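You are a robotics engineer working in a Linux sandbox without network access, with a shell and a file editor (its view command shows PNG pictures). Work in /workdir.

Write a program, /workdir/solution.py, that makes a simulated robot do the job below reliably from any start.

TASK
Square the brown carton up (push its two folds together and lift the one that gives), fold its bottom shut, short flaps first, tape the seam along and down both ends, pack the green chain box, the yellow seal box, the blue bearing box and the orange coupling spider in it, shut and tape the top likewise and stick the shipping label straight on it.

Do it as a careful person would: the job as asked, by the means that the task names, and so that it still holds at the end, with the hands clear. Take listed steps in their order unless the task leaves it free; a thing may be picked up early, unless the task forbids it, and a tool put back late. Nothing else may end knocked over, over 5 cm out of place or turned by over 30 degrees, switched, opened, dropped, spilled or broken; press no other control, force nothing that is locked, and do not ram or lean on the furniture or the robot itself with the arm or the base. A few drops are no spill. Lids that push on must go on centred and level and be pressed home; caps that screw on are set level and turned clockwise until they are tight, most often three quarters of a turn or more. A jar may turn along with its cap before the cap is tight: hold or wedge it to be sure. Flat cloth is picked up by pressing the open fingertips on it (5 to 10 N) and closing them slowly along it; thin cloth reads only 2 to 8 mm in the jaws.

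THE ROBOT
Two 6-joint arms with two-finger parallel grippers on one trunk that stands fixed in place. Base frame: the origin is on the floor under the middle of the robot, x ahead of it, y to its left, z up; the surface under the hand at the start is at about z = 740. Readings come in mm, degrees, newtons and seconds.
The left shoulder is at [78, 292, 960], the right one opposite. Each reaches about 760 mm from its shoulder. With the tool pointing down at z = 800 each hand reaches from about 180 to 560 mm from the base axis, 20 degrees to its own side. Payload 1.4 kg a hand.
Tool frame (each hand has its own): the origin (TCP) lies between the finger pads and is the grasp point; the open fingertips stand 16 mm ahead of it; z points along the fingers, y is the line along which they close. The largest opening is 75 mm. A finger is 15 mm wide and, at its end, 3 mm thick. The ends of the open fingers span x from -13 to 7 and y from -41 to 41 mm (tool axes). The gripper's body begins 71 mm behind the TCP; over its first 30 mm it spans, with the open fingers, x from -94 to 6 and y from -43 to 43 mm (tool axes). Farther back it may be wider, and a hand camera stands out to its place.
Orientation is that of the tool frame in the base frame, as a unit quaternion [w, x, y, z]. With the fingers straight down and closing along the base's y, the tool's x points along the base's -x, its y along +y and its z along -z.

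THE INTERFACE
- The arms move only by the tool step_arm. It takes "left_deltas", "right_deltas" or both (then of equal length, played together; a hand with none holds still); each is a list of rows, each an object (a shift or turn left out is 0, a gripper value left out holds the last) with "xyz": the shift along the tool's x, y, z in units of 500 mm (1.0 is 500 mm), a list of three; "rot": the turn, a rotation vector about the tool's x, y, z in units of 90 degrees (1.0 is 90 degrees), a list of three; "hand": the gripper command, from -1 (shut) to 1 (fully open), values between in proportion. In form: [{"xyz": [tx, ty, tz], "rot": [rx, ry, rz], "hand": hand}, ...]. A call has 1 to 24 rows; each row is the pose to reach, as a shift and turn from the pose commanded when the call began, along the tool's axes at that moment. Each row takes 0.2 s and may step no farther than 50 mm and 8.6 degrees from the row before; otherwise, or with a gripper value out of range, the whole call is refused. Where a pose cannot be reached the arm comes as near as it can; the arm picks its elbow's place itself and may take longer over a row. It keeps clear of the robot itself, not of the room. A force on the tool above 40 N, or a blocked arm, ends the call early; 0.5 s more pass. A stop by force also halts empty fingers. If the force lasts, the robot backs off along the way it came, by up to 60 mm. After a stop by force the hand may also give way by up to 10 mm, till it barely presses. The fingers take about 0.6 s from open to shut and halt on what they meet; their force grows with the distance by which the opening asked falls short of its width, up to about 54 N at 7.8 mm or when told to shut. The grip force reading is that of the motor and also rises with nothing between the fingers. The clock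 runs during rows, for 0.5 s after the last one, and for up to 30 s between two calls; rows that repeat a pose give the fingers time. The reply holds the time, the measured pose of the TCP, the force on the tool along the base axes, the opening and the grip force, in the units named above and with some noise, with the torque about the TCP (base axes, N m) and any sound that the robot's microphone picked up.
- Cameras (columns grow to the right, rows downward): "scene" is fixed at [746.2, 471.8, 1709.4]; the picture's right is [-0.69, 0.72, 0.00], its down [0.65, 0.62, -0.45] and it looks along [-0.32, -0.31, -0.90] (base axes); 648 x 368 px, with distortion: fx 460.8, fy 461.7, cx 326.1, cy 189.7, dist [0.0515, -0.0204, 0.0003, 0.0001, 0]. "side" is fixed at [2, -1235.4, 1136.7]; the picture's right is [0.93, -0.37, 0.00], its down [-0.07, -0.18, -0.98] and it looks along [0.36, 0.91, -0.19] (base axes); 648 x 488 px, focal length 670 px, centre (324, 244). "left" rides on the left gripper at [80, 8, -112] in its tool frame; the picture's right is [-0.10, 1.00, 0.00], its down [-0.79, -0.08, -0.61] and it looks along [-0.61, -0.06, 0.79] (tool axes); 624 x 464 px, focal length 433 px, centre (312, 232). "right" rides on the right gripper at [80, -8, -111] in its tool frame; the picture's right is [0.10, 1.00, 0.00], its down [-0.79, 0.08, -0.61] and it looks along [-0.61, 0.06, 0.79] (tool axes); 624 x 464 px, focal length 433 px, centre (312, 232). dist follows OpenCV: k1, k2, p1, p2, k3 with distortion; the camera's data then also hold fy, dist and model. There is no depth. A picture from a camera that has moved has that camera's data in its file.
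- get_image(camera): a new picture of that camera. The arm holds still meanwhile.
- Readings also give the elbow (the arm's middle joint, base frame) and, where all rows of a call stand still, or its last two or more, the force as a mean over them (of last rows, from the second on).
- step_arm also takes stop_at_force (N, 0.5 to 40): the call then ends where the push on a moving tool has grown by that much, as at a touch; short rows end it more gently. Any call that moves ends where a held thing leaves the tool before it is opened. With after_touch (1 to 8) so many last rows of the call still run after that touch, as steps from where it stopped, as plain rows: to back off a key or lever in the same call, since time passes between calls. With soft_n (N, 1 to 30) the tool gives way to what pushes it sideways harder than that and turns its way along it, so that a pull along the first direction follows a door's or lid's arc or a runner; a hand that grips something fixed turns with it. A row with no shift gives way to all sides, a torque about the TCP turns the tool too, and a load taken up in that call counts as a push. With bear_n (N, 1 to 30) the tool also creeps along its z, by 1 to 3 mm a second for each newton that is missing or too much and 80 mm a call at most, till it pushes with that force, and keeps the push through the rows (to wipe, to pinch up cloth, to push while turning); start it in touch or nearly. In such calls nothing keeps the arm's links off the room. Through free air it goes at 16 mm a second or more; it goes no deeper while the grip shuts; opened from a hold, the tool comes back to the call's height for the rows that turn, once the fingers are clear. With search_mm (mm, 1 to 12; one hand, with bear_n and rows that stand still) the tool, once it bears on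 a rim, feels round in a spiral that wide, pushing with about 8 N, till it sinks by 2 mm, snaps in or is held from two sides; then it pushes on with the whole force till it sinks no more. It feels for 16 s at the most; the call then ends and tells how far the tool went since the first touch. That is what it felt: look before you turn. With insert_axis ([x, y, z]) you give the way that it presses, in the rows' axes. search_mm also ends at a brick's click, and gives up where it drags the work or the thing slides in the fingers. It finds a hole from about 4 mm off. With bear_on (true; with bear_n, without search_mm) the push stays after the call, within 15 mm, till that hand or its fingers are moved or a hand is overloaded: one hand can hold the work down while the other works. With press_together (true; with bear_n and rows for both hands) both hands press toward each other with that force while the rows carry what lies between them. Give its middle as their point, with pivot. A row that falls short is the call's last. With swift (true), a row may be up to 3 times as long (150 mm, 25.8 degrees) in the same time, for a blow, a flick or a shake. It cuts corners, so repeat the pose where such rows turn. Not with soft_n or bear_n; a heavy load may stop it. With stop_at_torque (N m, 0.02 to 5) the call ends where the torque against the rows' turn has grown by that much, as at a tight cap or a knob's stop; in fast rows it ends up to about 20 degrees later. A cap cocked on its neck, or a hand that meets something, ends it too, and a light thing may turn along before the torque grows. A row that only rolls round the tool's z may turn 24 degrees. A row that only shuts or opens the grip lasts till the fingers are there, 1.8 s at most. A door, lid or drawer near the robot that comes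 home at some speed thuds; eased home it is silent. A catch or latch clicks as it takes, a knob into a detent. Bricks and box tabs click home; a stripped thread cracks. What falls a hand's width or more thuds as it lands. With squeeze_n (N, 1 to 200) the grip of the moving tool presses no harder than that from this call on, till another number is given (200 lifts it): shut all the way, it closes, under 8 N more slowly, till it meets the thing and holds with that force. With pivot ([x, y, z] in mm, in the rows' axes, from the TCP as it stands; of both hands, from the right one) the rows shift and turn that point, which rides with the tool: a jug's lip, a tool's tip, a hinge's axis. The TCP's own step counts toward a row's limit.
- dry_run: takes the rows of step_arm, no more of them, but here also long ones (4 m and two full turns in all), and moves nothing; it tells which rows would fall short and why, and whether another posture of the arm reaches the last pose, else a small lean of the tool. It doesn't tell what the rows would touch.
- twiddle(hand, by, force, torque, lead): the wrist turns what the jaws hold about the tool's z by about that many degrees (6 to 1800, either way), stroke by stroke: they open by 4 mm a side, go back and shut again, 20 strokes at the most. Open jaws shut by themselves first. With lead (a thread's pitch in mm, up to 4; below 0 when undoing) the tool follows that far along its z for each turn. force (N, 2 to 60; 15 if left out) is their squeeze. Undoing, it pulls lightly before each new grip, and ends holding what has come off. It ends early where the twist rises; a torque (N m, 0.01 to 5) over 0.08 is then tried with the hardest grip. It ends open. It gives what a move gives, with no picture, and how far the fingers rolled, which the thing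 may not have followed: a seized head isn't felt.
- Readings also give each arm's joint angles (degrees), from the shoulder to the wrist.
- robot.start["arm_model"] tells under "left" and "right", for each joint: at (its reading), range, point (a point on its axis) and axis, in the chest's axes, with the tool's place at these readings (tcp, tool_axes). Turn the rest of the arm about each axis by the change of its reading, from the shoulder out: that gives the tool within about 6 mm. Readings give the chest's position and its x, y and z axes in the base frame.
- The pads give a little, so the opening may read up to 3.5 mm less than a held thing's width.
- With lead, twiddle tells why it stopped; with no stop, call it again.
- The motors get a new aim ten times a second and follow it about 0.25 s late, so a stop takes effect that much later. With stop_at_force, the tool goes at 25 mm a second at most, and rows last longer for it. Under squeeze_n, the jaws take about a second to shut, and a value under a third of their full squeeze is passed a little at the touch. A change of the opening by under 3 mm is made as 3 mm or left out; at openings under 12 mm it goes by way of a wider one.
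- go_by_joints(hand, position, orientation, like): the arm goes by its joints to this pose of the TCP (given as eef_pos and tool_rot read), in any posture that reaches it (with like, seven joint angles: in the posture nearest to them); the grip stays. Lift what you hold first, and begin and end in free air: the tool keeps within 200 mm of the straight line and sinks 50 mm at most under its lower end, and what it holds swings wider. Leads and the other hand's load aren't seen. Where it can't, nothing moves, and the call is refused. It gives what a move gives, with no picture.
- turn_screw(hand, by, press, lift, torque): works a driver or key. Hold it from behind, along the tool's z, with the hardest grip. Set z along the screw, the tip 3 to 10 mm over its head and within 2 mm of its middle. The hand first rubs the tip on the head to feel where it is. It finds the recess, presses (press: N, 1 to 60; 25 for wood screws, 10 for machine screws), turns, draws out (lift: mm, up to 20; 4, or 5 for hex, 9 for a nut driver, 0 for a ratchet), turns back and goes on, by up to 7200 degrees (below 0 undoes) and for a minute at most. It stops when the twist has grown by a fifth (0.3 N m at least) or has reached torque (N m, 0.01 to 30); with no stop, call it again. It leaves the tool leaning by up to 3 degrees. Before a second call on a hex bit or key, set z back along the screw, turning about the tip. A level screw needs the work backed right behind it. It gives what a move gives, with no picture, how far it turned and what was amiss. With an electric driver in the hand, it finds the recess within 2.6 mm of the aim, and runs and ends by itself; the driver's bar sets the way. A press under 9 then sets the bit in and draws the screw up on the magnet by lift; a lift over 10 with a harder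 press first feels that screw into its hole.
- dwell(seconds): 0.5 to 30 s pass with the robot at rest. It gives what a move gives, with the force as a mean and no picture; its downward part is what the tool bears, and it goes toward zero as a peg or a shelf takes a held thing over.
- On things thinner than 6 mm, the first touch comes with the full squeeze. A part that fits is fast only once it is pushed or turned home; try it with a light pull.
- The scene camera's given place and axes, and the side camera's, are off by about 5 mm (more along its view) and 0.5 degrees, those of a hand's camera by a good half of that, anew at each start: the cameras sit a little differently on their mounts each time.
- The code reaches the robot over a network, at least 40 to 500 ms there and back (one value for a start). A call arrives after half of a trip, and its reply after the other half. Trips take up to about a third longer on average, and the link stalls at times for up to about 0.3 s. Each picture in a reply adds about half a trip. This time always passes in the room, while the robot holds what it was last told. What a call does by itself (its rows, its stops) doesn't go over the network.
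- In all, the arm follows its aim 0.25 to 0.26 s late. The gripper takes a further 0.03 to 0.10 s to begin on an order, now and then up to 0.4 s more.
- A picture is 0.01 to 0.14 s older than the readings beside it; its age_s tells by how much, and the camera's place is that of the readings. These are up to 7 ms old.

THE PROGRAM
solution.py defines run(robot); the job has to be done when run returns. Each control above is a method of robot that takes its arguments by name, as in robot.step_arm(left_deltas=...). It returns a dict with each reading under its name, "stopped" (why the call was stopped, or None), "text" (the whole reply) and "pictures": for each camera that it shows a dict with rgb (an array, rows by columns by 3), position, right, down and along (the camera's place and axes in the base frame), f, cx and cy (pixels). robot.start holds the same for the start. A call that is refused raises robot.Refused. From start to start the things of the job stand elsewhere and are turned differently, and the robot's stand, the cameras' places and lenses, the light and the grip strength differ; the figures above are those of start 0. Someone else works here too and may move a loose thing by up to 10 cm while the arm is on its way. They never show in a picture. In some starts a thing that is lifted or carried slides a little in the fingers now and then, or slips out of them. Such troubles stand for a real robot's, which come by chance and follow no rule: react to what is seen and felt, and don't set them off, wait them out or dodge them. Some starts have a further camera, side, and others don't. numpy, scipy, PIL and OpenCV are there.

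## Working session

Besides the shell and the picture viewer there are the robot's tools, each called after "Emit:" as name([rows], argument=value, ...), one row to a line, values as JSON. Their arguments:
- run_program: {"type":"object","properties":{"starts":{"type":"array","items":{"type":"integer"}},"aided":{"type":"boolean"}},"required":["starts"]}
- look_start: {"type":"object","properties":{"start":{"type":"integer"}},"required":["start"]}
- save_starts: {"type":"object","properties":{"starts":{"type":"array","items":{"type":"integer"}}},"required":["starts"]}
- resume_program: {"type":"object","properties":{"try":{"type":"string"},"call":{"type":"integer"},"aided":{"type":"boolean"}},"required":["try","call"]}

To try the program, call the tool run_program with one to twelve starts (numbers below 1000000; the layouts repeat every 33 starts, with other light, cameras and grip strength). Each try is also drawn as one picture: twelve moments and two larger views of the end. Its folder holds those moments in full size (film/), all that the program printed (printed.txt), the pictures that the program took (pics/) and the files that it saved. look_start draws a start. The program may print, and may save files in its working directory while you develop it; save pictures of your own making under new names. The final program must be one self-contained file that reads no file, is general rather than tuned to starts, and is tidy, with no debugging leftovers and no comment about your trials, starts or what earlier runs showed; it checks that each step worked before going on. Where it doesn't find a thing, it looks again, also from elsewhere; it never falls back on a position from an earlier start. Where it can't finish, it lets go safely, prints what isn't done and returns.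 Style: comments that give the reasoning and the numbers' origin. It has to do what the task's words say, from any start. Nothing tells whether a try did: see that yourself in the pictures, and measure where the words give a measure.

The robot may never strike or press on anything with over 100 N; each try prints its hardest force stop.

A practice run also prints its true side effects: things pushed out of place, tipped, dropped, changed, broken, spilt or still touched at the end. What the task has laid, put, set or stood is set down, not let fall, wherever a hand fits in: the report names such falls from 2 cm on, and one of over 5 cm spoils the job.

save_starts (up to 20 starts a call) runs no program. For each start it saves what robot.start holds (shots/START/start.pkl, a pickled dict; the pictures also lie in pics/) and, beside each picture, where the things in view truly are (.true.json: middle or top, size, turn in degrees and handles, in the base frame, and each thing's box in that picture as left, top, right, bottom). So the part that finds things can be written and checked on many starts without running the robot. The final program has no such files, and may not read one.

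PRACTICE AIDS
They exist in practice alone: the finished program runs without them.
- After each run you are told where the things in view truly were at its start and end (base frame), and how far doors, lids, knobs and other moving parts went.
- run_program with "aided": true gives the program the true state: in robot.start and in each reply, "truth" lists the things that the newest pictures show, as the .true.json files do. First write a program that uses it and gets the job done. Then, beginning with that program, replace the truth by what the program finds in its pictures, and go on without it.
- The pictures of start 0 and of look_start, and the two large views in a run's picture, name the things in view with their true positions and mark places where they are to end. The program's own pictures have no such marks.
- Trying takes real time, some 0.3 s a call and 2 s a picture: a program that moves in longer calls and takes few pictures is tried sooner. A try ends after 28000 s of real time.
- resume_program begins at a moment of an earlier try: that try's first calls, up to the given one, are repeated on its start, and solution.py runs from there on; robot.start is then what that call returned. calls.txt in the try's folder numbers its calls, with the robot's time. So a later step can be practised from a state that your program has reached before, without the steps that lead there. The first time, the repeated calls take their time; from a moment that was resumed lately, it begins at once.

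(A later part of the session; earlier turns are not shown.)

```bash
cd /workdir && cat src/d_eyes.py src/e_things.py
```

```text
# ------------------------------------------------------------------ pictures

WIDTH, HEIGHT, FOCAL = 624, 464, 433.0
CENTRE = vec(311.5, 231.5)
# What the left hand's own open fingers and body hide in its picture; the right hand's is the mirror image.
OWN_HAND = [[(195, 183), (208, 200), (206, 440), (0, 464), (10, 380), (150, 235)],
            [(424, 163), (416, 175), (440, 372), (624, 372), (624, 330), (520, 245)],
            [(318, 380), (624, 365), (624, 464), (206, 464), (206, 440), (318, 432)]]


def open_view(arm):
    hidden = np.zeros((HEIGHT, WIDTH), np.uint8)
    for corners in OWN_HAND:
        cv2.fillPoly(hidden, [np.int32(corners)], 1)
    return cv2.dilate(hidden, np.ones((25, 25), np.uint8))[:, ::arm.side] == 0


def project(camera, points):
    """Pixels and depths of points for one camera or a stack of cameras."""
    place, axes = camera
    v = (points - place[..., None, :]) @ axes
    return CENTRE + FOCAL * v[..., :2] / np.maximum(v[..., 2:], 1), v[..., 2]


def lookup(mask, pixels):
    """A mask's values at pixels; False outside the picture."""
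    u, v = np.round(np.moveaxis(pixels, -1, 0)).astype(int)
    inside = (u >= 0) & (u < WIDTH) & (v >= 0) & (v < HEIGHT)
    return inside & mask[np.clip(v, 0, HEIGHT - 1), np.clip(u, 0, WIDTH - 1)]


def behind_balls(eye, points, centres, radii):
    """Which points are hidden from the eye (or eyes) by any of the balls."""
    sight = points - eye[..., None, :]
    to_ball = centres - eye[..., None, :]
    along = unit(sight) @ np.swapaxes(to_ball, -1, -2)
    miss = (to_ball ** 2).sum(-1)[..., None, :] - along ** 2
    return ((miss < radii ** 2) & (along > 0) & (along < norm(sight)[..., None])).any(-1)


class Shot:
    """A hand camera's picture with the joint readings at which it was taken."""

    def __init__(self, arm, reading, rgb, hiding):
        self.arm, self.reading, self.rgb, self.hiding = arm, reading, rgb, hiding
        self.clear = open_view(arm)
        self.wobble = np.zeros(6)
        # Logarithms make edges equally strong in light and shade; differences of them give the hue.
        r, g, b = np.moveaxis(np.log(cv2.GaussianBlur(np.float32(rgb), (0, 0), 0.8) + 10), -1, 0)
        self.tones = np.dstack([(r + 2 * g + b) / 4, 2.5 * (r - g), 2 * (g - b)])
        self.soft = cv2.GaussianBlur(self.tones, (0, 0), 1.5)

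    @property
    def camera(self):
        return self.arm.camera(self.reading + self.arm.offset, self.arm.mount + self.wobble)

    @property
    def hues(self):
        """Tones against the bench top's, which takes the camera's colour cast out."""
        return self.tones - self.arm.bench_tone

    def shows(self, points, camera):
        return lookup(self.clear, project(camera, points)[0]) & ~behind_balls(camera[0], points, *self.hiding)

    def sample(self, image, pixels):
        flat = np.float32(pixels).reshape(len(pixels), -1, 2)
        values = cv2.remap(image, flat, None, cv2.INTER_LINEAR, borderMode=cv2.BORDER_REPLICATE)
        return values.reshape(*pixels.shape[:-1], -1)


def rays(camera, pixels):
    return unit(np.concatenate([(pixels - CENTRE) / FOCAL, np.ones((*pixels.shape[:-1], 1))], -1)) @ camera[1].T


class Blocks:
    """A thing's shape as blocks, each given as (middle, axes, half sizes)."""

    def __init__(self, blocks):
        self.middle, self.axes, self.half = (np.array(part, float) for part in zip(*blocks))

    def place(self, index, local):
        return self.middle[index] + np.einsum('nij,nj->ni', self.axes[index], local * self.half[index])

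    def cast(self, eye, directions):
        """For each ray the block that it meets first (-1: none), the distance and the face's normal."""
        origin = np.einsum('bij,bi->bj', self.axes, eye - self.middle)
        way = np.einsum('bij,ni->nbj', self.axes, directions) + 1e-9
        near = (-np.sign(way) * self.half - origin) / way
        far = (np.sign(way) * self.half - origin) / way
        depth = np.where((near.max(-1) < far.min(-1)) & (near.max(-1) > 0), near.max(-1), np.inf)
        first, n = depth.argmin(1), np.arange(len(directions))
        face = near[n, first].argmax(-1)
        normal = -self.axes[first, :, face] * np.sign(way[n, first, face])[:, None]
        return np.where(np.isfinite(depth[n, first]), first, -1), depth[n, first], normal

    def edges(self, shot, camera, spacing):
        """Points on the edges that the shot should show: block, place in it, and the outward normal in the picture."""
        index, local, along = [], [], []
        for b, half in enumerate(self.half):
            eye = (camera[0] - self.middle[b]) @ self.axes[b]
            for k, i, j in ((0, 1, 2), (1, 2, 0), (2, 0, 1)):
                count = int(2 * half[k] / spacing)
                for si, sj in ((1, 1), (1, -1), (-1, 1), (-1, -1)):
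                    faces = int(si * eye[i] > half[i]) + int(sj * eye[j] > half[j])
                    # A board's narrow side hardly differs from its face, so only its outline counts.
                    if count and (faces == 1 or faces == 2 and half.min() > 5):
                        points = np.zeros((count, 3))
                        points[:, k], points[:, i], points[:, j] = (np.arange(count) * 2 + 1) / count - 1, si, sj
                        index += [b] * count
                        local += list(points)
                        along += [self.axes[b, :, k]] * count
        index, local = np.array(index), np.array(local)
        points = self.place(index, local)
        pixels = project(camera, points)[0]
        normal = unit(project(camera, points + along)[0] - pixels + 1e-9) @ vec([0, 1], [-1, 0])
        normal *= np.sign(((pixels - project(camera, self.middle[index])[0]) * normal).sum(1) + 1e-9)[:, None]
        inner, outer = (self.cast(camera[0], rays(camera, pixels + s * normal)) for s in (-0.7, 2.5))
        distinct = (outer[0] < 0) | (outer[1] > norm(points - camera[0]) + 12) | ((inner[2] * outer[2]).sum(1) < 0.7)
        unhidden = (inner[1] > norm(points - camera[0]) - 8) & (outer[1] > norm(points - camera[0]) - 8)
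        keep = distinct & unhidden & shot.shows(points, camera)
        return index[keep], local[keep], normal[keep]


def find_edges(shot, pixels, normals, reach):
    """The strongest edge within `reach` pixels along each normal: its offset and its strength."""
    steps = np.arange(-reach - 1, reach + 2)
    sideways = normals @ vec([0, 1], [-1, 0])
    grid = (pixels[:, None, None] + steps[:, None, None] * normals[:, None, None]
            + vec(-2, 0, 2)[:, None] * sideways[:, None, None])
    profile = shot.sample(shot.tones, grid).mean(2)
    slope = norm(profile[:, 2:] - profile[:, :-2]) * lookup(shot.clear, grid[:, 1:-1, 1])
    peak = np.zeros_like(slope)
    peak[:, 1:-1] = slope[:, 1:-1] * (slope[:, 1:-1] >= np.maximum(slope[:, 2:], slope[:, :-2]))
    best = (np.sqrt(np.minimum(peak, 0.5)) * np.exp(-0.5 * (steps[1:-1] / reach) ** 2)).argmax(1).clip(1, 2 * reach - 1)
    before, at, after = (slope[np.arange(len(best)), best + k] for k in (-1, 0, 1))
    fraction = np.clip((after - before) / (2 * np.maximum(2 * at - before - after, 1e-6)), -0.5, 0.5)
    return best - reach + fraction, peak[np.arange(len(best)), best]


def fit(shots, thing, unknowns, reaches=(12, 8, 5, 3, 3), spacing=7.0, keep=True):
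    """Adjust the unknowns till the thing's edges lie on those in the shots.

    Each unknown is (array, spread): the array is changed in place, and held to its first value with that
    spread. Returns the share of the expected edge points that were found within 1.5 pixels."""
    slots = [(array, k) for array, spread in unknowns for k in np.flatnonzero(np.broadcast_to(spread, array.shape))]
    spreads = np.concatenate([np.broadcast_to(spread, array.shape).ravel() for array, spread in unknowns])
    spreads = spreads[spreads > 0]
    prior = vec(*(array[k] for array, k in slots))

    def misses(values):
        for (array, k), value in zip(slots, values):
            array[k] = value
        blocks = Blocks(thing.blocks())
        return np.concatenate([(project(shot.camera, blocks.place(index, local))[0] * normal).sum(1) - target
                               for shot, index, local, normal, target in matches])

    values = prior.copy()
    for reach in reaches:
        blocks, matches, strength = Blocks(thing.blocks()), [], []
        for shot in shots:
            camera = shot.camera
            index, local, normal = blocks.edges(shot, camera, spacing)
            if len(index):
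                pixels = project(camera, blocks.place(index, local))[0]
                offset, found = find_edges(shot, pixels, normal, reach)
                matches.append((shot, index, local, normal, (pixels * normal).sum(1) + offset))
                strength.append(found)
        if not matches:
            return 0.0
        # Grain alone gives slopes of about 0.03. Points along one edge err together, so each counts a quarter.
        trust = 0.25 * np.clip((np.concatenate(strength) - 0.03) / 0.1, 0, 1)
        miss = misses(values)
        slopes = np.column_stack([misses(values + step) - miss for step in np.eye(len(values)) * 0.01]) / 0.01
        change = np.zeros(len(values))
        for scale in np.geomspace(reach, max(1, reach / 4), 8):
            weight = trust / (1 + ((miss + slopes @ change) / scale) ** 2) ** 2
            change = -np.linalg.solve(slopes.T @ (slopes * weight[:, None]) + np.diag(spreads ** -2.0),
                                      slopes.T @ (weight * miss) + (values - prior) / spreads ** 2)
        values = values + change
        miss = misses(values)
    if not keep:
        misses(prior)
    return np.mean((np.abs(miss) < 1.5) & (trust > 0.05))


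def contrast(shots, thing, shifts, spacing):
    """For each shift of a thing the sum of the contrasts across its edges in the shots, and the number of points."""
    blocks, total, count = Blocks(thing.blocks()), np.zeros(len(shifts)), 0
    for shot in shots:
        index, local, normal = blocks.edges(shot, shot.camera, spacing)
        if len(index):
            pixels = project(shot.camera, (blocks.place(index, local) + shifts[:, None]).reshape(-1, 3))[0]
            pixels = pixels.reshape(len(shifts), -1, 2)
            step = norm(shot.sample(shot.soft, pixels + 2.5 * normal) - shot.sample(shot.soft, pixels - 2.5 * normal))
            total += (np.sqrt(np.minimum(step, 0.8)) * lookup(shot.clear, pixels)).sum(1)
            count += len(index)
    return total, count


def search(shots, thing, span, yaws, step=3.0, spacing=9.0):
    """Try shifts of up to `span` mm and these turns on a thing; leave it where its edges meet the most contrast."""
    pose = thing.pose
    steps = np.arange(-span, span + 1, step)
    shifts = np.stack(np.meshgrid(steps, steps, [0]), -1).reshape(-1, 3)
    first, best = pose.copy(), (-1, pose.copy())
    for yaw in yaws:
        pose[2] = first[2] + yaw
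        total, count = contrast(shots, thing, shifts, spacing)
        if total.max() / (count + 10) > best[0]:
            best = total.max() / (count + 10), np.r_[first[:2] + shifts[total.argmax(), :2], pose[2:]]
    pose[:] = best[1]
    return best[0]


def sweep(shots, thing, angles, k, values):
    """Try these values for one of a thing's angles and leave it at the best; an edge on plain card counts against."""
    scores = []
    for angles[k] in values:
        total, count = contrast(shots, thing, np.zeros((1, 3)), 7.0)
        scores.append(total[0] - 0.3 * count)
    angles[k] = values[np.argmax(scores)]


def viewpoints(rig, arm, points, distance, lowest=50, side=None, count=30000):
    """Postures from which the hand's camera sees the points, and which of them each one shows."""
    random, middle = rig.random, points.mean(0)
    up = random.uniform(lowest, min(90, lowest + 50), count)
    round_ = random.uniform(-180, 180, count) if side is None else random.normal(side, 15, count)
    back = np.column_stack([cos(up) * cos(round_), cos(up) * sin(round_), sin(up)])
    right = unit(np.cross(back, random.normal(size=(count, 3))))
    # The free part of the picture is its upper half, so the camera aims 12 degrees under the middle.
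    axes = np.stack([right, np.cross(right, back), -back], -1) @ turn(X * -12)
    place, own_axes = arm.camera(arm.q)
    p, R = arm.pose
    tool = axes @ own_axes.T @ R
    eye = middle + back * random.uniform(*distance, (count, 1))
    q, spare = arm.ik(eye - tool @ (R.T @ (place - p)), tool)
    q = q[spare > 8][:500]
    q = q[rig.clearance(arm, q, 75) > 30]
    cameras = arm.camera(q)
    other = rig.other(arm)
    return q, lookup(open_view(arm), project(cameras, points)[0]) & ~behind_balls(cameras[0], points, *other.balls(other.q))


def snap(rig, arm):
    other = rig.other(arm)
    rgb = rig.robot.get_image(camera=arm.name)['pictures'][arm.name]['rgb']
    return Shot(arm, arm.reading, rgb, other.balls(other.q))


def look(rig, arm, points, distance=(300, 480), lowest=50, side=None):
    """A picture of the points from a posture that shows most of them and is not far away."""
    for widen in (0, 60, 150):
        q, seen = viewpoints(rig, arm, points, (distance[0], distance[1] + widen), lowest - widen / 6, side)
        for best in np.argsort(np.abs(q - arm.q).max(1) / 600 - seen.mean(1))[:3]:
            if rig.route(arm, q[best], 75) is not None:
                rig.go(arm, q[best], 75)
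                return snap(rig, arm)
    raise Trouble(f'the {arm.name} camera finds no view')


def patch(middle, half, yaw=0.0, count=5):
    """A level grid of points."""
    steps = np.linspace(-1, 1, count)
    return vec(*(middle + a * half[0] * heading(yaw) + b * half[1] * heading(yaw + 90) for a in steps for b in steps))


class Plan:
    """A level grid on which pictures are laid together, as if seen from straight above."""

    def __init__(self, low, high, cell):
        self.low, self.cell = vec(*low), cell
        self.xy = np.stack(np.meshgrid(*(np.arange(a, b, cell) for a, b in zip(low, high)), indexing='ij'), -1)

    def lay(self, shots, z, colour):
        """For each shot and cell: 1 where that colour is seen at height z, 0 where another is, NaN if unseen."""
        points = np.dstack([self.xy, np.full(self.xy.shape[:2], z)])
        layers = []
        for shot in shots:
            camera = shot.camera
            pixels = project(camera, points.reshape(-1, 3))[0].reshape(self.xy.shape)
            seen = lookup(shot.clear, pixels)
            seen[seen] = ~behind_balls(camera[0], points[seen], *shot.hiding)
            layers.append(np.where(seen, colour(*np.moveaxis(shot.sample(shot.hues, pixels), -1, 0)), np.nan))
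        return np.array(layers)

    def share(self, shots, z, colour):
        layers = self.lay(shots, z, colour)
        return np.nansum(layers, 0) / np.maximum(np.isfinite(layers).sum(0), 1)

    def match(self, parts, yaws, size, allowed=True):
        """The place and turn at which outlines fit best. Each part is (share map, test of points in the thing's
        axes); the score is the share inside the outline less that in a band round it, at best 1."""
        steps = np.arange(-int(size / self.cell), int(size / self.cell) + 1) * self.cell
        grid = np.stack(np.meshgrid(steps, steps, indexing='ij'), -1)
        best = (-1, None)
        for yaw in yaws:
            score = 0
            for share, outline in parts:
                inside = np.uint8(outline(*np.moveaxis(grid @ turn(Z * yaw)[:2, :2], -1, 0)))
                band = cv2.dilate(inside, np.ones((9, 9), np.uint8)) - inside
                kernel = np.float32(inside / inside.sum() - band / band.sum())
                score = score + cv2.filter2D(np.float32(share), -1, kernel, borderType=cv2.BORDER_CONSTANT) / len(parts)
            score = score * allowed
            if score.max() > best[0]:
                best = (score.max(), np.append(self.xy[np.unravel_index(score.argmax(), score.shape)], yaw))
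        return best
# -------------------------------------------------------------------- things

# The carton as measured in pictures: inside sizes, board, hinge heights above its middle, flaps.
LONG, SHORT, BOARD = 210.0, 150.0, 3.4
HINGE = {LONG: 50.5, SHORT: 46.5}
FLAP, SLOT = 74.5, 3.5


def carton_blocks(middle, axes, opened, flaps):
    """Walls and flaps of a carton. Its x runs along the long walls and its z through the tube; `opened` is the
    angle between its walls, and `flaps` holds the angles of the four flaps at +z, then of those at -z."""
    corners = [s * LONG / 2 * X + t * SHORT / 2 * heading(opened) for s, t in ((-1, -1), (1, -1), (1, 1), (-1, 1))]
    walls, leaves = [], [[], []]
    for k, length in enumerate((LONG, SHORT, LONG, SHORT)):
        a, b = corners[k], corners[(k + 1) % 4]
        along = (b - a) / length
        out = vec(along[1], -along[0], 0)
        centre = (a + b) / 2 + out * BOARD / 2
        walls.append((centre, vec(along, out, Z).T, (length / 2, BOARD / 2, HINGE[length])))
        for end, up in enumerate((Z, -Z)):
            angle = flaps[4 * end + k]
            way, face = cos(angle) * up - sin(angle) * out, cos(angle) * out + sin(angle) * up
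            leaves[end].append((centre + up * HINGE[length] + way * FLAP / 2, vec(along, face, way).T,
                                (length / 2 - SLOT, BOARD / 2, FLAP / 2)))
    return [(middle + axes @ c, axes @ R, half) for c, R, half in walls + leaves[0] + leaves[1]]


class Carton:
    """The carton at pose (x, y, yaw). `attitude` holds its axes at yaw 0; its z points to its bottom flaps.
    It starts flat, with its walls 2 degrees apart, as the folds do not shut quite."""

    name = 'carton'

    def __init__(self, pose, attitude=vec(X, Z, -Y).T, opened=2.0, flaps=(0,) * 8):
        self.pose, self.attitude, self.opened, self.flaps = vec(*pose), attitude, vec(opened), vec(*flaps)

    def moved(self, pose):
        return Carton(pose, self.attitude, self.opened[0], self.flaps)

    @property
    def axes(self):
        return turn(Z * self.pose[2]) @ self.attitude

    def blocks(self):
        blocks = carton_blocks(vec(*self.pose[:2], 0), self.axes, self.opened[0], self.flaps)
        rise = TABLE - min(middle[2] - np.abs(axes[2]) @ half for middle, axes, half in blocks)
        return [(middle + Z * rise, axes, half) for middle, axes, half in blocks]

    @property
    def middle(self):
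        return np.mean([wall[0] for wall in self.blocks()[:4]], 0)

    def corners(self):
        signs = vec(*((a, b, c) for a in (-1, 1) for b in (-1, 1) for c in (-1, 1)))
        return np.concatenate([middle + signs * half @ axes.T for middle, axes, half in self.blocks()])

    def boxes(self):
        local = self.corners() @ self.axes
        return [Box(self.axes @ (local.max(0) + local.min(0)) / 2, np.ptp(local, axis=0) / 2, self.axes)]

    def points(self):
        return self.corners()[::3]

    def wall(self, towards):
        """The wall that faces most nearly that way: its number, its middle and its outward normal."""
        walls = self.blocks()[:4]
        k = int(np.argmax([axes[:, 1] @ towards for _, axes, _ in walls]))
        return k, walls[k][0], walls[k][1][:, 1]

    def flap(self, towards):
        """That wall's upper flap on the standing carton: its number, its hinge's middle and the way inward."""
        k, middle, out = self.wall(towards)
        return k + 4 * (self.axes[2, 2] < 0), middle + Z * HINGE[(LONG, SHORT)[k % 2]], -out

    def lengthwise(self, near):
        """The heading of its length, of the two the one nearer to `near`."""
        return near + wrap(bearing(self.axes[:, 0]) - near, 180)


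def rectangle(length, width, x=0.0, y=0.0):
    return lambda u, v: (np.abs(u - x) < length / 2) & (np.abs(v - y) < width / 2)


# Colours as tests on (lightness, redness, yellowness) against the bench top; limits from pictures in many lights.
COLOURS = {
    'brown': lambda light, red, yellow: (np.abs(red) < 0.3) & (yellow > -0.3) & (yellow < 0.45),
    'card': lambda light, red, yellow: (np.abs(red + 0.05) < 0.25) & (yellow > 0.09) & (yellow < 0.45),
    'green': lambda light, red, yellow: (red < -0.9) & (yellow > -0.4),
    'yellow': lambda light, red, yellow: (yellow > 0.5) & (red < 0.1),
    'blue': lambda light, red, yellow: (red < -0.8) & (yellow < -0.75),
    'orange': lambda light, red, yellow: (red > 0.35) & (yellow > 0.2),
    'red': lambda light, red, yellow: (red > 0.6) & (yellow < 0.15),
    'white': lambda light, red, yellow: (light > 0.1) & (red < -0.25) & (red > -0.9) & (yellow < -0.1),
    'dark': lambda light, red, yellow: (light < -0.1) & (red < -0.35) & (red > -1.1) & (yellow < -0.25),
}

# The goods: colour, length, width, height.
GOODS = {'green chain box': ('green', 100, 50, 24), 'yellow seal box': ('yellow', 88, 48, 30),
         'blue bearing box': ('blue', 55, 55, 20), 'orange coupling spider': ('orange', 54, 52, 18)}
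LABEL_LENGTH, LABEL_WIDTH, LABEL_HEIGHT = 114.0, 76.0, 75.0
# The tape gun's x runs along its handle toward the roller, from the roll's middle; it lies on its steel plate.
HANDLE_Y, HANDLE_HEIGHT = -26.0, 28.0
ROLLER, ROLLER_RADIUS, GUN_WEIGHT = vec(108, -60, 29), 12.0, 4.1


def disc(radius):
    return lambda u, v: np.hypot(u, v) < radius


class Kind:
    """What a loose thing looks like.

    parts: its blocks as (x, y, turn, length, width, foot, top); marks: its coloured patches as (colour, height,
    outline); period: the turn after which it looks the same; bulk: boxes round it as (x, y, length, width, top);
    width and squeeze: how thick it is where it is gripped, and how hard."""

    def __init__(self, parts, marks, period, bulk, width=0, squeeze=0):
        self.parts, self.marks, self.period, self.bulk = parts, marks, period, bulk
        self.width, self.squeeze = width, squeeze


def good_kind(colour, length, width, height):
    bulk = [(0, 0, length, width, height)]
    if colour == 'orange':
        legs = [(0, 0, angle, length, 10.2, 0, height) for angle in (0, 60, 120)]
        return Kind(legs, [(colour, height - 4, disc(24))], 60, bulk, 48, 10)
    return Kind([(0, 0, 0, length, width, 0, height)], [(colour, height - 4, rectangle(length, width))],
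                90 if length == width else 180, bulk, width, 12)


KINDS = {name: good_kind(*good) for name, good in GOODS.items()}
KINDS['tape gun'] = Kind(
    [(-122, HANDLE_Y, 0, 125, 18, 12, 44)] + [(0, 0, angle, 108, 19, 5, 52) for angle in range(0, 180, 20)]
    + [(*ROLLER[:2], angle, 23, 7.6, 5, 53) for angle in range(0, 180, 36)],
    [('red', 38, rectangle(125, 24, -122, HANDLE_Y)), ('red', 52, disc(37))], 360,
    [(-122, HANDLE_Y, 126, 22, 45), (-8, 0, 128, 110, 58), (75, -45, 94, 60, 54)], 23, 200)
# The feeder's origin is its label's middle, and its x runs from the label's free end to the stuck one.
KINDS['label feeder'] = Kind(
    [(27, 0, 0, 108, 116, 0, 74), (-31, 0, 0, 8, 98, 71, 74), (0, 0, 0, LABEL_LENGTH, LABEL_WIDTH, 74.8, 75.2)],
    [('white', 75, rectangle(LABEL_LENGTH, LABEL_WIDTH)),
     ('dark', 74, lambda u, v: rectangle(108, 116, 27)(u, v) & ~rectangle(LABEL_LENGTH, LABEL_WIDTH)(u, v))], 360,
    [(12, 0, 138, 116, 76)])


class Thing:
    """A loose thing on the bench, at pose (x, y, yaw)."""

    def __init__(self, name):
        self.name, self.pose = name, vec(0, 0, 0)

    @property
    def kind(self):
        return KINDS[self.name]

    @property
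    def axes(self):
        return turn(Z * self.pose[2])

    def point(self, x=0.0, y=0.0, z=0.0):
        return vec(*self.pose[:2], TABLE) + self.axes @ vec(x, y, z)

    def blocks(self):
        return [(self.point(x, y, (foot + top) / 2), turn(Z * (self.pose[2] + angle)),
                 (length / 2, width / 2, (top - foot) / 2)) for x, y, angle, length, width, foot, top in self.kind.parts]

    def boxes(self):
        return [Box(self.point(x, y, top / 2), (length / 2, width / 2, top / 2), self.axes)
                for x, y, length, width, top in self.kind.bulk]

    def points(self):
        """Points spread over its top, for a camera to aim at."""
        return np.concatenate([patch(box.middle + Z * box.half[2], box.half, self.pose[2], 3) for box in self.boxes()])

    def spot(self, shots, plan, allowed):
        """Take the pose at which its colours fit best; returns the score."""
        swing = self.kind.period / 2
        marks = [(plan.share(shots, TABLE + height, COLOURS[colour]), outline)
                 for colour, height, outline in self.kind.marks]
        size = max(norm(vec(abs(x) + length / 2, abs(y) + width / 2)) for x, y, length, width, _ in self.kind.bulk)
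        score, pose = plan.match(marks, self.pose[2] + np.arange(-swing, swing, 6), size + 5 * plan.cell, allowed)
        self.pose[:] = pose
        return score

    def pin(self, shots):
        """Refine the pose on the edges in the shots; returns the share of edges found."""
        swing = 30 if self.kind.period < 180 else 12
        search(shots, self, 27.5, np.arange(-swing, swing + 1, 3), 2.5, 6.0)
        return fit(shots, self, [(self.pose, vec(5, 5, 4))], (8, 5, 3, 3), 4.0)
```

```bash
cd /workdir && cat src/f_survey.py src/g_handle.py src/h_carton.py
```

```text
# -------------------------------------------------------------------- survey

BENCH = Plan((130, -720), (900, 720), 5.0)
WOBBLE = vec(1, 1, 1, 0.2, 0.2, 0.2)    # what a calibrated camera still errs from picture to picture
# The two fingertips' outlines in the left hand's picture, in pixels from the middle of each tip.
TIP_OUTLINES = vec([(-42.7, 53), (-4.5, 0.2), (4.7, 1), (12.5, 26), (13.3, 69)],
                   [(-1.5, 70), (-6.3, 27.8), (-4.2, 1.3), (4.5, -0.2), (46, 47.8)])


def overview(rig, arm):
    """Four pictures that cover an arm's half of the bench."""
    rig.go(rig.other(arm), REST, 75)
    shots = [look(rig, arm, patch(vec(x, y * arm.side, TABLE), (160, 190)), (400, 520), 45)
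             for x, y in ((330, 450), (620, 450), (620, 120), (330, 120))]
    # The bench top is the commonest brown; the carton is yellower, hence a lower percentile there.
    tones = np.concatenate([shot.tones[shot.clear] for shot in shots])
    brown = tones[(np.abs(tones[:, 1:] - 0.62) < 0.32).all(1)]
    arm.bench_tone = vec(*(np.percentile(brown[:, k], share) for k, share in enumerate((50, 50, 40))))
    return shots


def measure_mount(arm, shots):
    """Where the camera sits on its hand, from where the open fingertips appear."""
    p, R = arm.pose
    tips = p + vec((6, -39 * arm.side, 16), (6, 39 * arm.side, 16)) @ R.T

    def pixels(shift):
        return project(arm.camera(arm.q, np.r_[shift, 0, 0, 0]), tips)[0]

    found = []
    for expected, corners in zip(pixels([0, 0, 0]), TIP_OUTLINES * (arm.side, 1)):
        points = np.concatenate([np.linspace(a, b, 8)[1:-1] for a, b in zip(corners, corners[1:])])
        normals = np.repeat(unit(np.diff(corners, axis=0)) @ vec([0, 1], [-1, 0]), 6, 0)
        places = expected + np.stack(np.meshgrid(*[np.arange(-28, 28.1, 0.5)] * 2), -1).reshape(-1, 1, 2)
        contrast = sum(np.minimum(norm(shot.sample(shot.tones, places + points + normals)
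                                       - shot.sample(shot.tones, places + points - normals)), 1).mean(1)
                       for shot in shots)
        found.append(places[contrast.argmax(), 0])
    arm.mount[:3] = least_squares(lambda shift: (pixels(shift) - found).ravel(), np.zeros(3)).x


def spot_flat_carton(shots):
    """Rough place and turn of the flat carton, up to a half turn."""
    card = BENCH.share(shots, TABLE + 8, COLOURS['card'])
    return Carton(BENCH.match([(card, rectangle(LONG + SHORT, 250))], range(-135, 45, 3), 260)[1])


def calibrate(rig, carton):
    """Find both arms' errors from pictures of the flat carton, taken in postures as unlike as can be.
    Moves `carton` to its place and returns the pictures; None if they do not agree."""
    shots = []
    for arm in rig.arms[::-1]:
        rig.go(rig.other(arm), REST, 75)
        q, seen = viewpoints(rig, arm, patch(carton.middle, (180, 125), carton.pose[2]), (280, 460), 35, count=80000)
        q = q[seen.mean(1) >= min(0.6, np.percentile(seen.mean(1), 70))]
        chosen = [q[0]]
        while len(chosen) < 8:
            chosen.append(q[norm((q[:, None] - chosen) * (1, 1, 1, 1, 1, 0.6)).min(1).argmax()])
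        for posture in sorted(chosen, key=lambda posture: posture[5]):
            if rig.route(arm, posture, 75) is not None:
                rig.go(arm, posture, 75)
                shots.append(snap(rig, arm))
        measure_mount(arm, [shot for shot in shots if shot.arm is arm])
    return shots if solve_errors(rig, shots, carton) else None


def solve_errors(rig, shots, carton):
    # Spreads: the joints, the mount and the base err about this much from start to start.
    errors = [unknown for arm in rig.arms for unknown in
              ((arm.offset, vec(0.7, 0.7, 0.7, 2.5, 2.5, 2.5)), (arm.mount, vec(0.5, 0.5, 0.5, 0.3, 0.3, 0.3)),
               (arm.seat, vec(6, 4, 4, 0.4, 0.7, 0)))]
    fit(shots, carton, errors + [(carton.pose, vec(15, 15, 3))], (45, 35, 25, 16, 10, 6, 4))
    # The slots between the flaps lie off the middle and tell the carton from its half-turned twin.
    shares = [[fit([shot], carton.moved(carton.pose + (0, 0, half)), [(shot.wobble, WOBBLE)], (4, 3), keep=False)
               for shot in shots] for half in (0, 180)]
    carton.pose[2] += 180 * np.mean(shares, 1).argmax()
    return np.percentile(np.max(shares, 0), 15) > 0.55


def bench_edges(shots):
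    """The bench top's front, right and left edges: the sharpest steps between brown and not brown."""
    brown = BENCH.share(shots, TABLE, COLOURS['brown'])
    xs, ys = BENCH.xy[:, 0, 0], BENCH.xy[0, :, 1]

    def rise(profile):
        return np.convolve(np.pad(profile, (5, 4), 'edge'), np.repeat([1, -1], 5), 'valid')

    front = xs[np.argmax(rise(brown[:, np.abs(ys) < 450].mean(1)) * (xs < 450))]
    across = rise(brown[(xs > front + 40) & (xs < front + 400)].mean(0))
    return front, ys[np.argmax(across * (ys < -380))], ys[np.argmin(across * (ys > 380))]


def card_boxes(shots):
    """The instruction card, an A3 sheet that leans back by 26 degrees on a stand, from the white strip at its foot."""
    foot = BENCH.share(shots, TABLE + 2, COLOURS['white']) - BENCH.share(shots, TABLE + 2, COLOURS['brown'])
    _, (x, y, yaw) = BENCH.match([(foot, rectangle(30, 420, 15))], range(-18, 19, 2), 240, BENCH.xy[..., 0] > 500)
    axes, leaning = turn(Z * yaw), turn(Z * yaw) @ turn(Y * 26)
    return [Box(vec(x, y, TABLE) + leaning @ vec(15, 0, 150), (20, 215, 152), leaning),
            Box(vec(x, y, TABLE) + axes @ vec(115, 0, 60), (85, 215, 60), axes)]


class Bench:
    """The bench top's edges, and the spot at which the carton is worked on."""

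    def __init__(self, front, right, left):
        self.front, self.right, self.left = front, right, left
        # Nearer than 430 the leaning tape gun would meet the robot; the standing carton needs 120 of bench.
        self.spot = vec(max(430, front + 120), 20, TABLE)

    def bears(self, points, margin):
        x, y = points[..., 0], points[..., 1]
        return (x > self.front + margin) & (x < self.front + 560) & (y > self.right + margin) & (y < self.left - margin)


def vacant(rig, plan, thing, known):
    """The cells of a plan where a thing may be: on the bench, and not in the card or in what is known to be else."""
    points = np.dstack([plan.xy, np.full(plan.xy.shape[:2], TABLE + 5)])
    boxes = rig.fixtures + [box for other in known if other is not thing for box in other.boxes()]
    return rig.bench.bears(points, 0) & np.all([box.distance(points) > 12 for box in boxes], 0)


def survey(rig):
    """Calibrate the arms and find everything. Till then, the hands keep high and away from the card's place."""
    stand = rig.fixtures
    rig.fixtures = stand + [Box((500, 0, 770), (400, 700, 60)), Box((850, 50, 900), (240, 320, 170))]
    for _ in range(3):
        for arm in rig.arms:
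            arm.offset, arm.seat, arm.mount = np.zeros((3, 6))
        shots = overview(rig, rig.left) + overview(rig, rig.right)
        carton = spot_flat_carton(shots)
        more = calibrate(rig, carton)
        if more:
            break
    else:
        raise Trouble('the flat carton was not found')
    rig.bench = Bench(*bench_edges(shots + more))
    rig.fixtures = stand + card_boxes(shots + more)
    # The tape roll is as orange as the spider, so the gun comes first.
    for thing in map(Thing, ('tape gun', 'label feeder', *GOODS)):
        thing.spot(shots + more, BENCH, vacant(rig, BENCH, thing, rig.things))
        rig.things.append(thing)
    rig.things.append(carton)


def sight(rig, thing, shot):
    """Find a thing in one picture, within 150 mm of where it was; it keeps its old pose if that fails."""
    before = thing.pose.copy()
    plan = Plan(before[:2] - 300, before[:2] + 300, 3.0)
    near = norm(plan.xy - before[:2]) < 150
    # Only the gun and the card can be taken for something else.
    known = [other for other in rig.things if other.name == 'tape gun']
    if thing.spot([shot], plan, near & vacant(rig, plan, thing, known)) > 0.2 and thing.pin([shot]) > 0.52:
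        return True
    thing.pose[:] = before
    return False


def find(rig, arm, thing):
    """Look for a thing where it was, from farther each time, and then all over the bench."""
    for distance in ((240, 340), (300, 400), (400, 520), None, (260, 400), (400, 520)):
        if distance is None:
            thing.spot(overview(rig, rig.other(arm)) + overview(rig, arm), BENCH, vacant(rig, BENCH, thing, rig.things[:1]))
        elif sight(rig, thing, look(rig, arm, thing.points(), distance, 60)):
            return
    raise Trouble(f'the {thing.name} was not found')


# -------------------------------------------------------- moving loose things

class Grasp:
    """The tool's pose in the axes of the thing that it holds."""

    def __init__(self, p, R):
        self.p, self.R = p, R

    def aim(self, origin, axes, opening=None):
        return Aim(origin + axes @ self.p, axes @ self.R, opening)


def good_grasps(thing, leans=range(-45, 26, 5), rolls=(0, -10, 10)):
    """Grasps across a good, with the fingertips 12 mm under its top."""
    tip = Z * (GOODS[thing.name][3] - 12)
    return [Grasp(tip - R @ FINGERTIP + R @ X * 2, R) for roll in rolls for lean in leans
            for R in (tool(towards, lean, roll) for towards in range(0, 360, thing.kind.period))]


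def carrying_grasps():
    """Grasps of the gun's handle with the camera toward its tail: the only ones in reach as it first lies."""
    return [Grasp(vec(-90, HANDLE_Y, HANDLE_HEIGHT), tool(180, -lean)) for lean in (15, 25, 35, 45)]


# With the camera toward the roller, the wrist can follow the whole stroke of the tape.
TAPING_GRASP = Grasp(vec(-85, HANDLE_Y, HANDLE_HEIGHT - 2), tool(0, 15))


def gape(thing):
    return min(75, thing.kind.width + 26)


def ease(rig, arm, thing, poses, grasp):
    """For many poses of a thing: the room (degrees of joint travel or mm, at most 14) that the hand has to take
    it there with this grasp."""
    axes = turn(Z * poses[:, 2:])
    p = np.column_stack([poses[:, :2], np.full(len(poses), TABLE)]) + axes @ grasp.p
    q, spare = arm.ik(np.stack([p, p + 60 * Z]), np.stack([axes @ grasp.R] * 2))
    room = np.minimum(spare.min(0), 14)
    fair = room > 0
    if fair.any():
        gap = rig.clearance(arm, q[:, fair], gape(thing), [thing], REST, low=True).min(0)
        room[fair] = np.minimum(room[fair], gap + 6)
    return room


def usable(rig, arm, thing, grasps):
    """Those grasps that can be made where the thing lies, the easiest and most upright first."""
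    rooms = [ease(rig, arm, thing, thing.pose[None], grasp)[0] for grasp in grasps]
    ranks = [room - 4 * grasp.R[2, 2] - 25 * abs(grasp.R[2, 1]) for room, grasp in zip(rooms, grasps)]
    return [grasps[k] for k in np.argsort(ranks)[::-1] if rooms[k] > 4]


def free_poses(rig, thing, keep_off, side):
    """Poses on one side of the bench in which a thing lies safely, clear of the others and of these boxes."""
    bench = rig.bench
    poses = np.stack(np.meshgrid(np.arange(bench.front + 40, 740, 15), side * np.arange(60, 700, 15),
                                 np.arange(-180, 180, 10 if thing.kind.period == 360 else 15)), -1).reshape(-1, 3)
    poses = poses[bench.bears(poses, 65)]
    outline = np.concatenate([patch(vec(x, y, 10), (length / 2, width / 2), 0, 6)
                              for x, y, length, width, _ in thing.kind.bulk])
    for box, gap in [(box, 14) for box in rig.boxes([thing])] + [(box, 0) for box in keep_off]:
        near = box.distance(np.insert(poses[:, :2], 2, TABLE + 10, 1)) < norm(outline).max() + gap
        points = outline @ np.swapaxes(turn(Z * poses[near, 2:]), 1, 2) + np.insert(poses[near, :2], 2, TABLE, 1)[:, None]
        near[near] = box.distance(points).min(1) < gap
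        poses = poses[~near]
    return poses


def plan_move(rig, arm, thing, grasps, keep_off, later):
    """A grasp, and a free pose at which the thing can be set down with it and be taken with one of `later`."""
    poses = free_poses(rig, thing, keep_off, arm.side)
    poses = poses[np.argsort(norm(poses[:, :2] - thing.pose[:2]))]
    best = (4, None, None)
    for batch in np.array_split(poses, len(poses) // 600 + 1) if len(poses) else ():
        again = np.max([ease(rig, arm, thing, batch, grasp) for grasp in later], 0)
        batch, again = batch[again > 4], again[again > 4]
        for grasp in grasps[:8] if len(batch) else ():
            room = np.minimum(again, ease(rig, arm, thing, batch, grasp))
            if room.max() > best[0] + 1:
                best = room.max(), grasp, batch[room.argmax()]
        if best[0] > 11:
            break
    return best[1:]


def hover(rig, arm, thing, grasp):
    """A picture of a thing from nearly the posture of the grasp, in which the arm errs as it will then."""
    R = thing.axes @ grasp.R
    middle = thing.points().mean(0)
    for distance in vec(1, 0.85) * (170 + 0.7 * norm(np.ptp(thing.points(), axis=0))):
        # Seen 24 degrees off the fingers' line, it is in the upper half of the picture.
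        aim = Aim(middle - R @ (vec(80, 0, -112) + distance * vec(-sin(24), 0, cos(24))), R, 75)
        spare, gap = rig.room({arm: [aim]})
        if spare > 4 and gap > 15:
            rig.go(arm, aim)
            return snap(rig, arm)
    return look(rig, arm, thing.points(), (240, 360), 60)


def pick(rig, arm, thing, grasp):
    """Take a thing and lift it. False if it is not where it was, or was missed."""
    before = thing.pose.copy()
    if not sight(rig, thing, hover(rig, arm, thing, grasp)):
        find(rig, arm, thing)
        return False
    thing.pose[2] = before[2] + wrap(thing.pose[2] - before[2], thing.kind.period)
    if norm(thing.pose - before) > 20 or ease(rig, arm, thing, thing.pose[None], grasp)[0] < 1:
        return False
    above, near, at = (grasp.aim(thing.point(z=z), thing.axes, gape(thing)) for z in (60, 22, 0))
    rig.go(arm, above)
    rig.move({arm: near}, 15)
    rig.settle({arm: near}, 2.0, 2)
    if rig.move({arm: at}, 8) and norm(arm.pose[0] - at.p) < 8:
        rig.grip(arm, 0, squeeze_n=thing.kind.squeeze)
        if abs(arm.opening - thing.kind.width) < 7:
            balls = np.concatenate([patch(box.middle, box.half - box.half[2] / 2, thing.pose[2], 3) for box in thing.boxes()])
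            radii = np.repeat([box.half[2] * 1.2 for box in thing.boxes()], 9)
            arm.held, arm.load = thing, np.column_stack([(balls - at.p) @ at.R, radii])
            rig.shift({arm: 60 * Z}, 15)
            return True
    rig.grip(arm, gape(thing), squeeze_n=200)
    rig.move({arm: above}, 15)
    return False


def put(rig, arm, grasp, pose):
    """Set the held thing down at a pose on the bench and lift the hand off it."""
    thing, origin, axes = arm.held, vec(*pose[:2], TABLE), turn(Z * pose[2])
    rig.go(arm, grasp.aim(origin + 60 * Z, axes))
    thing.pose[:] = pose
    near = grasp.aim(origin + 14 * Z, axes)
    rig.move({arm: near}, 15)
    rig.settle({arm: near}, 2.5, 2)
    rig.move({arm: grasp.aim(origin - 2 * Z, axes)}, 5, hold=1)
    rig.release(arm)
    rig.grip(arm, gape(thing), squeeze_n=200)
    rig.shift({arm: 65 * Z}, 12)


def draw_near(rig, arm, thing):
    """Drag a good that no grasp reaches toward the arm's base, with the shut fingertips pressed on its top."""
    find(rig, arm, thing)
    top = thing.point(z=GOODS[thing.name][3])
    home = bearing(arm.base - top)
    drags = [heading(home + off) * length for length in (110, 70) for off in (0, 25, -25, 50, -50, 80, -80)]
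    outline, others = thing.points() - Z * 10, [box for box in rig.boxes([thing]) if box.half[2] > 0]
    for drag in sorted(drags, key=lambda drag: min(box.distance(outline + drag * t).min()
                                                   for box in others for t in (0.3, 0.6, 1)) < 8):
        for R in (tool(home + off, -lean, roll) for off, lean, roll in
                  ((0, 40, 0), (0, 48, 0), (70, 20, 55), (-70, 20, -55), (70, 20, 65), (-70, 20, -65))):
            way = [at_tip(top + Z * 30, R, 0), at_tip(top, R, 0, -8 * Z), at_tip(top + drag, R, 0, -8 * Z),
                   at_tip(top + drag, R, 0), at_tip(top + drag + Z * 50, R, 0)]
            if min(rig.room({arm: way}, [thing])) > 3:
                rig.go(arm, way[0])
                rig.settle({arm: way[0]}, 2.5, 2)
                rig.move({arm: way[1:]}, 10)
                thing.pose[:2] += drag[:2] * 0.8
                return find(rig, arm, thing)
    raise Trouble(f'the {thing.name} is out of reach')


def set_aside(rig, arm, thing, grasps, keep_off, *wishes):
    """Move a thing to a free place from which it can be taken again; each wish is a list of grasps for that."""
    for _ in range(6):
        try:
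            fit_ones = usable(rig, arm, thing, grasps)
            if not fit_ones and thing.name in GOODS:
                draw_near(rig, arm, thing)
                continue
            grasp, pose = next((plan for plan in (plan_move(rig, arm, thing, fit_ones, keep_off, later)
                                                  for later in wishes) if plan[0]), (None, None))
            if grasp is None:
                break
            if pick(rig, arm, thing, grasp):
                return put(rig, arm, grasp, pose)
        except Slipped:
            recover(rig, arm, thing)
    raise Trouble(f'the {thing.name} could not be moved aside')


def recover(rig, arm, thing):
    """Find a thing that has just left the fingers."""
    thing.pose[:2] = arm.pose[0][:2]
    rig.grip(arm, 75, squeeze_n=200)
    rig.shift({arm: 50 * Z})
    find(rig, arm, thing)


def in_the_way(thing, boxes):
    return min(box.distance(thing.points() - 5 * Z).min() for box in boxes) < 0


# ------------------------------------------------------- squaring and turning

SEAM = 160.0     # the seam's heading for taping: the one at which the right wrist reaches the whole stroke


def watch(rig, carton, opened=0.0, flaps=0.0):
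    """Measure the carton's pose with both cameras, and with it its squareness and flaps, given these spreads."""
    for span, swing, distance in ((24, 9, (300, 430)), (130, 36, (380, 500)), (220, 90, (420, 560))):
        shots = [look(rig, arm, carton.points(), distance, 40) for arm in rig.arms]
        seen = carton.moved(carton.pose)
        search(shots, seen, span, range(-swing, swing + 1, 3), 3 + span / 70, 12)
        unknowns = [(seen.pose, vec(8, 8, 4)), (seen.opened, opened), (seen.flaps, flaps)]
        unknowns += [(shot.wobble, WOBBLE) for shot in shots]
        share = fit(shots, seen, unknowns, (16, 12, 8, 5, 3, 3))
        for k in np.flatnonzero(np.broadcast_to(flaps, 8) > 10):
            sweep(shots, seen, seen.flaps, k, np.arange(0, 110, 2.5))
            share = fit(shots, seen, unknowns, (5, 3))
        if share > 0.55:
            carton.pose, carton.opened, carton.flaps = seen.pose, seen.opened, seen.flaps
            return shots
    raise Trouble('the carton is not seen as it should be')


def roomiest(rig, carton, options):
    """The hands' ways with the most room, each hand's taken from any of the options, and that room.
    15 degrees or mm are as good as more, and then the earlier option wins."""
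    def room(ways):
        return min(15, *rig.room(ways, [carton]))

    own = [sorted(({arm: ways[arm]} for ways in options), key=room, reverse=True)[:3] for arm in options[0]]
    best = max(({**a, **b} for a in own[0] for b in own[-1]) if len(own) > 1 else own[0], key=room)
    return best, room(best)


def best_ways(rig, carton, options):
    ways, room = roomiest(rig, carton, options)
    if room < -2:
        raise Trouble('there is no room to work on the carton')
    return ways


def bring(rig, aims):
    """Bring both hands to their aims through free air, in whichever order is free."""
    order = sorted(aims, key=lambda arm: rig.clearance(rig.other(arm), rig.other(arm).q,
                                                       partner=arm.ik(aims[arm].p, aims[arm].R)[0]), reverse=True)
    first, second = order[0], rig.other(order[0])
    if second not in aims or rig.clearance(second, second.q, partner=first.ik(aims[first].p, aims[first].R)[0]) < 15:
        rig.go(second, REST)
    for arm in order:
        rig.go(arm, aims[arm])


def part(ways, first, last=None):
    """One aim of each hand's way, or a stretch of them."""
    return {arm: way[first] if last is None else way[first:last] for arm, way in ways.items()}


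def on_bench(point, R, height):
    """Where the shut fingertips are when their lowest corner is so high above the bench at this point."""
    return vec(*point[:2], TABLE + height + np.abs(R[2, :2]) @ (6, 3))


def sliding(rig, carton, goal, across, pitch):
    """Ways to slide the flat carton between the fingertips, set on its edges along the heading `across`."""
    ways = {}
    half = (LONG + SHORT) / 2 if abs(wrap(across - carton.pose[2], 180)) < 45 else HINGE[LONG] + FLAP
    for arm in rig.arms:
        def aim(share, off, height, force=0):
            pose = carton.pose + (goal - carton.pose) * share
            line = across + pose[2] - carton.pose[2]
            out, R = heading(line) * arm.side, tool(line + 90, -pitch, 22 * arm.side)
            return at_tip(on_bench(pose[:2] + out[:2] * (half + off), R, height), R, 0, -out * force)

        ways[arm] = ([aim(0, 16, 50), aim(0, 16, 12), aim(0, 14, 1), aim(0, 0, 1, 3)]
                     + [aim(share, 0, 1, 3) for share in np.linspace(0, 1, 7)[1:]] + [aim(1, 14, 2), aim(1, 20, 70)])
    return ways


def flat_goals(rig, carton):
    """Where the flat carton goes, step by step: it is turned by 45 degrees at a time, and only where its corners
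    (219 mm from its middle) miss the card (420 mm behind the bench's edge)."""
    spot, yaw = rig.bench.spot, -90 + wrap(carton.pose[2] + 90)
    turning = vec(min(spot[0], rig.bench.front + 170), spot[1] + 40)
    return [vec(*turning, angle) for angle in (yaw, (yaw - 90) / 2)] * int(abs(yaw + 90) > 40) + [vec(spot[0], spot[1] + 40, -90)]


def clear_the_way(rig, carton):
    """Move the gun and the goods out of the reach of the carton and of the hands that work on it."""
    spot = rig.bench.spot
    keep_off = [Box(spot + (-20, 40, 0), (175, 305, 100))]
    poses = [carton.pose] + flat_goals(rig, carton)
    for a, b in zip(poses, poses[1:]):
        for pose in np.linspace(a, a + (b - a) * (1, 1, 0) + (0, 0, wrap(b[2] - a[2])), 4):
            keep_off.append(Box((*pose[:2], TABLE), (245 if len(poses) == 2 else 205, 145 if len(poses) == 2 else 190, 100), turn(Z * pose[2])))
    gun, goods = rig.things[0], [thing for thing in rig.things if thing.name in GOODS]
    if in_the_way(gun, keep_off):
        set_aside(rig, rig.right, gun, carrying_grasps(), keep_off, [TAPING_GRASP], carrying_grasps())
    rig.go(rig.right, REST, 75)
    for good in sorted(goods, key=lambda good: norm(good.point() - rig.left.base)):
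        if in_the_way(good, keep_off):
            set_aside(rig, rig.left, good, good_grasps(good), keep_off, good_grasps(good, [15], [0]),
                      good_grasps(good, [-30, -15, 0], [0]))


def slide_flat(rig, carton):
    """Bring the flat carton to the work spot, its folds to the sides and its bottom flaps toward the robot."""
    watch(rig, carton)
    for _ in range(6):
        goals = flat_goals(rig, carton)
        goal = goals[0] if len(goals) == 1 or norm(goals[0][:2] - carton.pose[:2]) > 30 else goals[1]
        spin = wrap(goal[2] - carton.pose[2])
        if len(goals) == 1 and norm(goal[:2] - carton.pose[:2]) < 18 and abs(spin) < 6:
            return
        spin = np.clip(spin, -50, 50)
        across = 90 + wrap(carton.pose[2] + spin / 2, 90) - spin / 2
        goal = vec(*goal[:2], carton.pose[2] + spin)
        ways = best_ways(rig, carton, [sliding(rig, carton, goal, across, pitch) for pitch in (0, 12, 24, 36)])
        bring(rig, part(ways, 0))
        rig.move(part(ways, 1), 15)
        rig.settle(part(ways, 1))
        rig.move(part(ways, 2), 6)
        rig.settle(part(ways, 2), 1.0, 2)
        rig.move(part(ways, 3), 6, hold=1)
        rig.move(part(ways, 4, -2), 14, hold=1)
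        rig.move(part(ways, -2, 99), 12)
        carton.pose = goal
        watch(rig, carton)
    raise Trouble('the flat carton could not be slid to the work spot')
```

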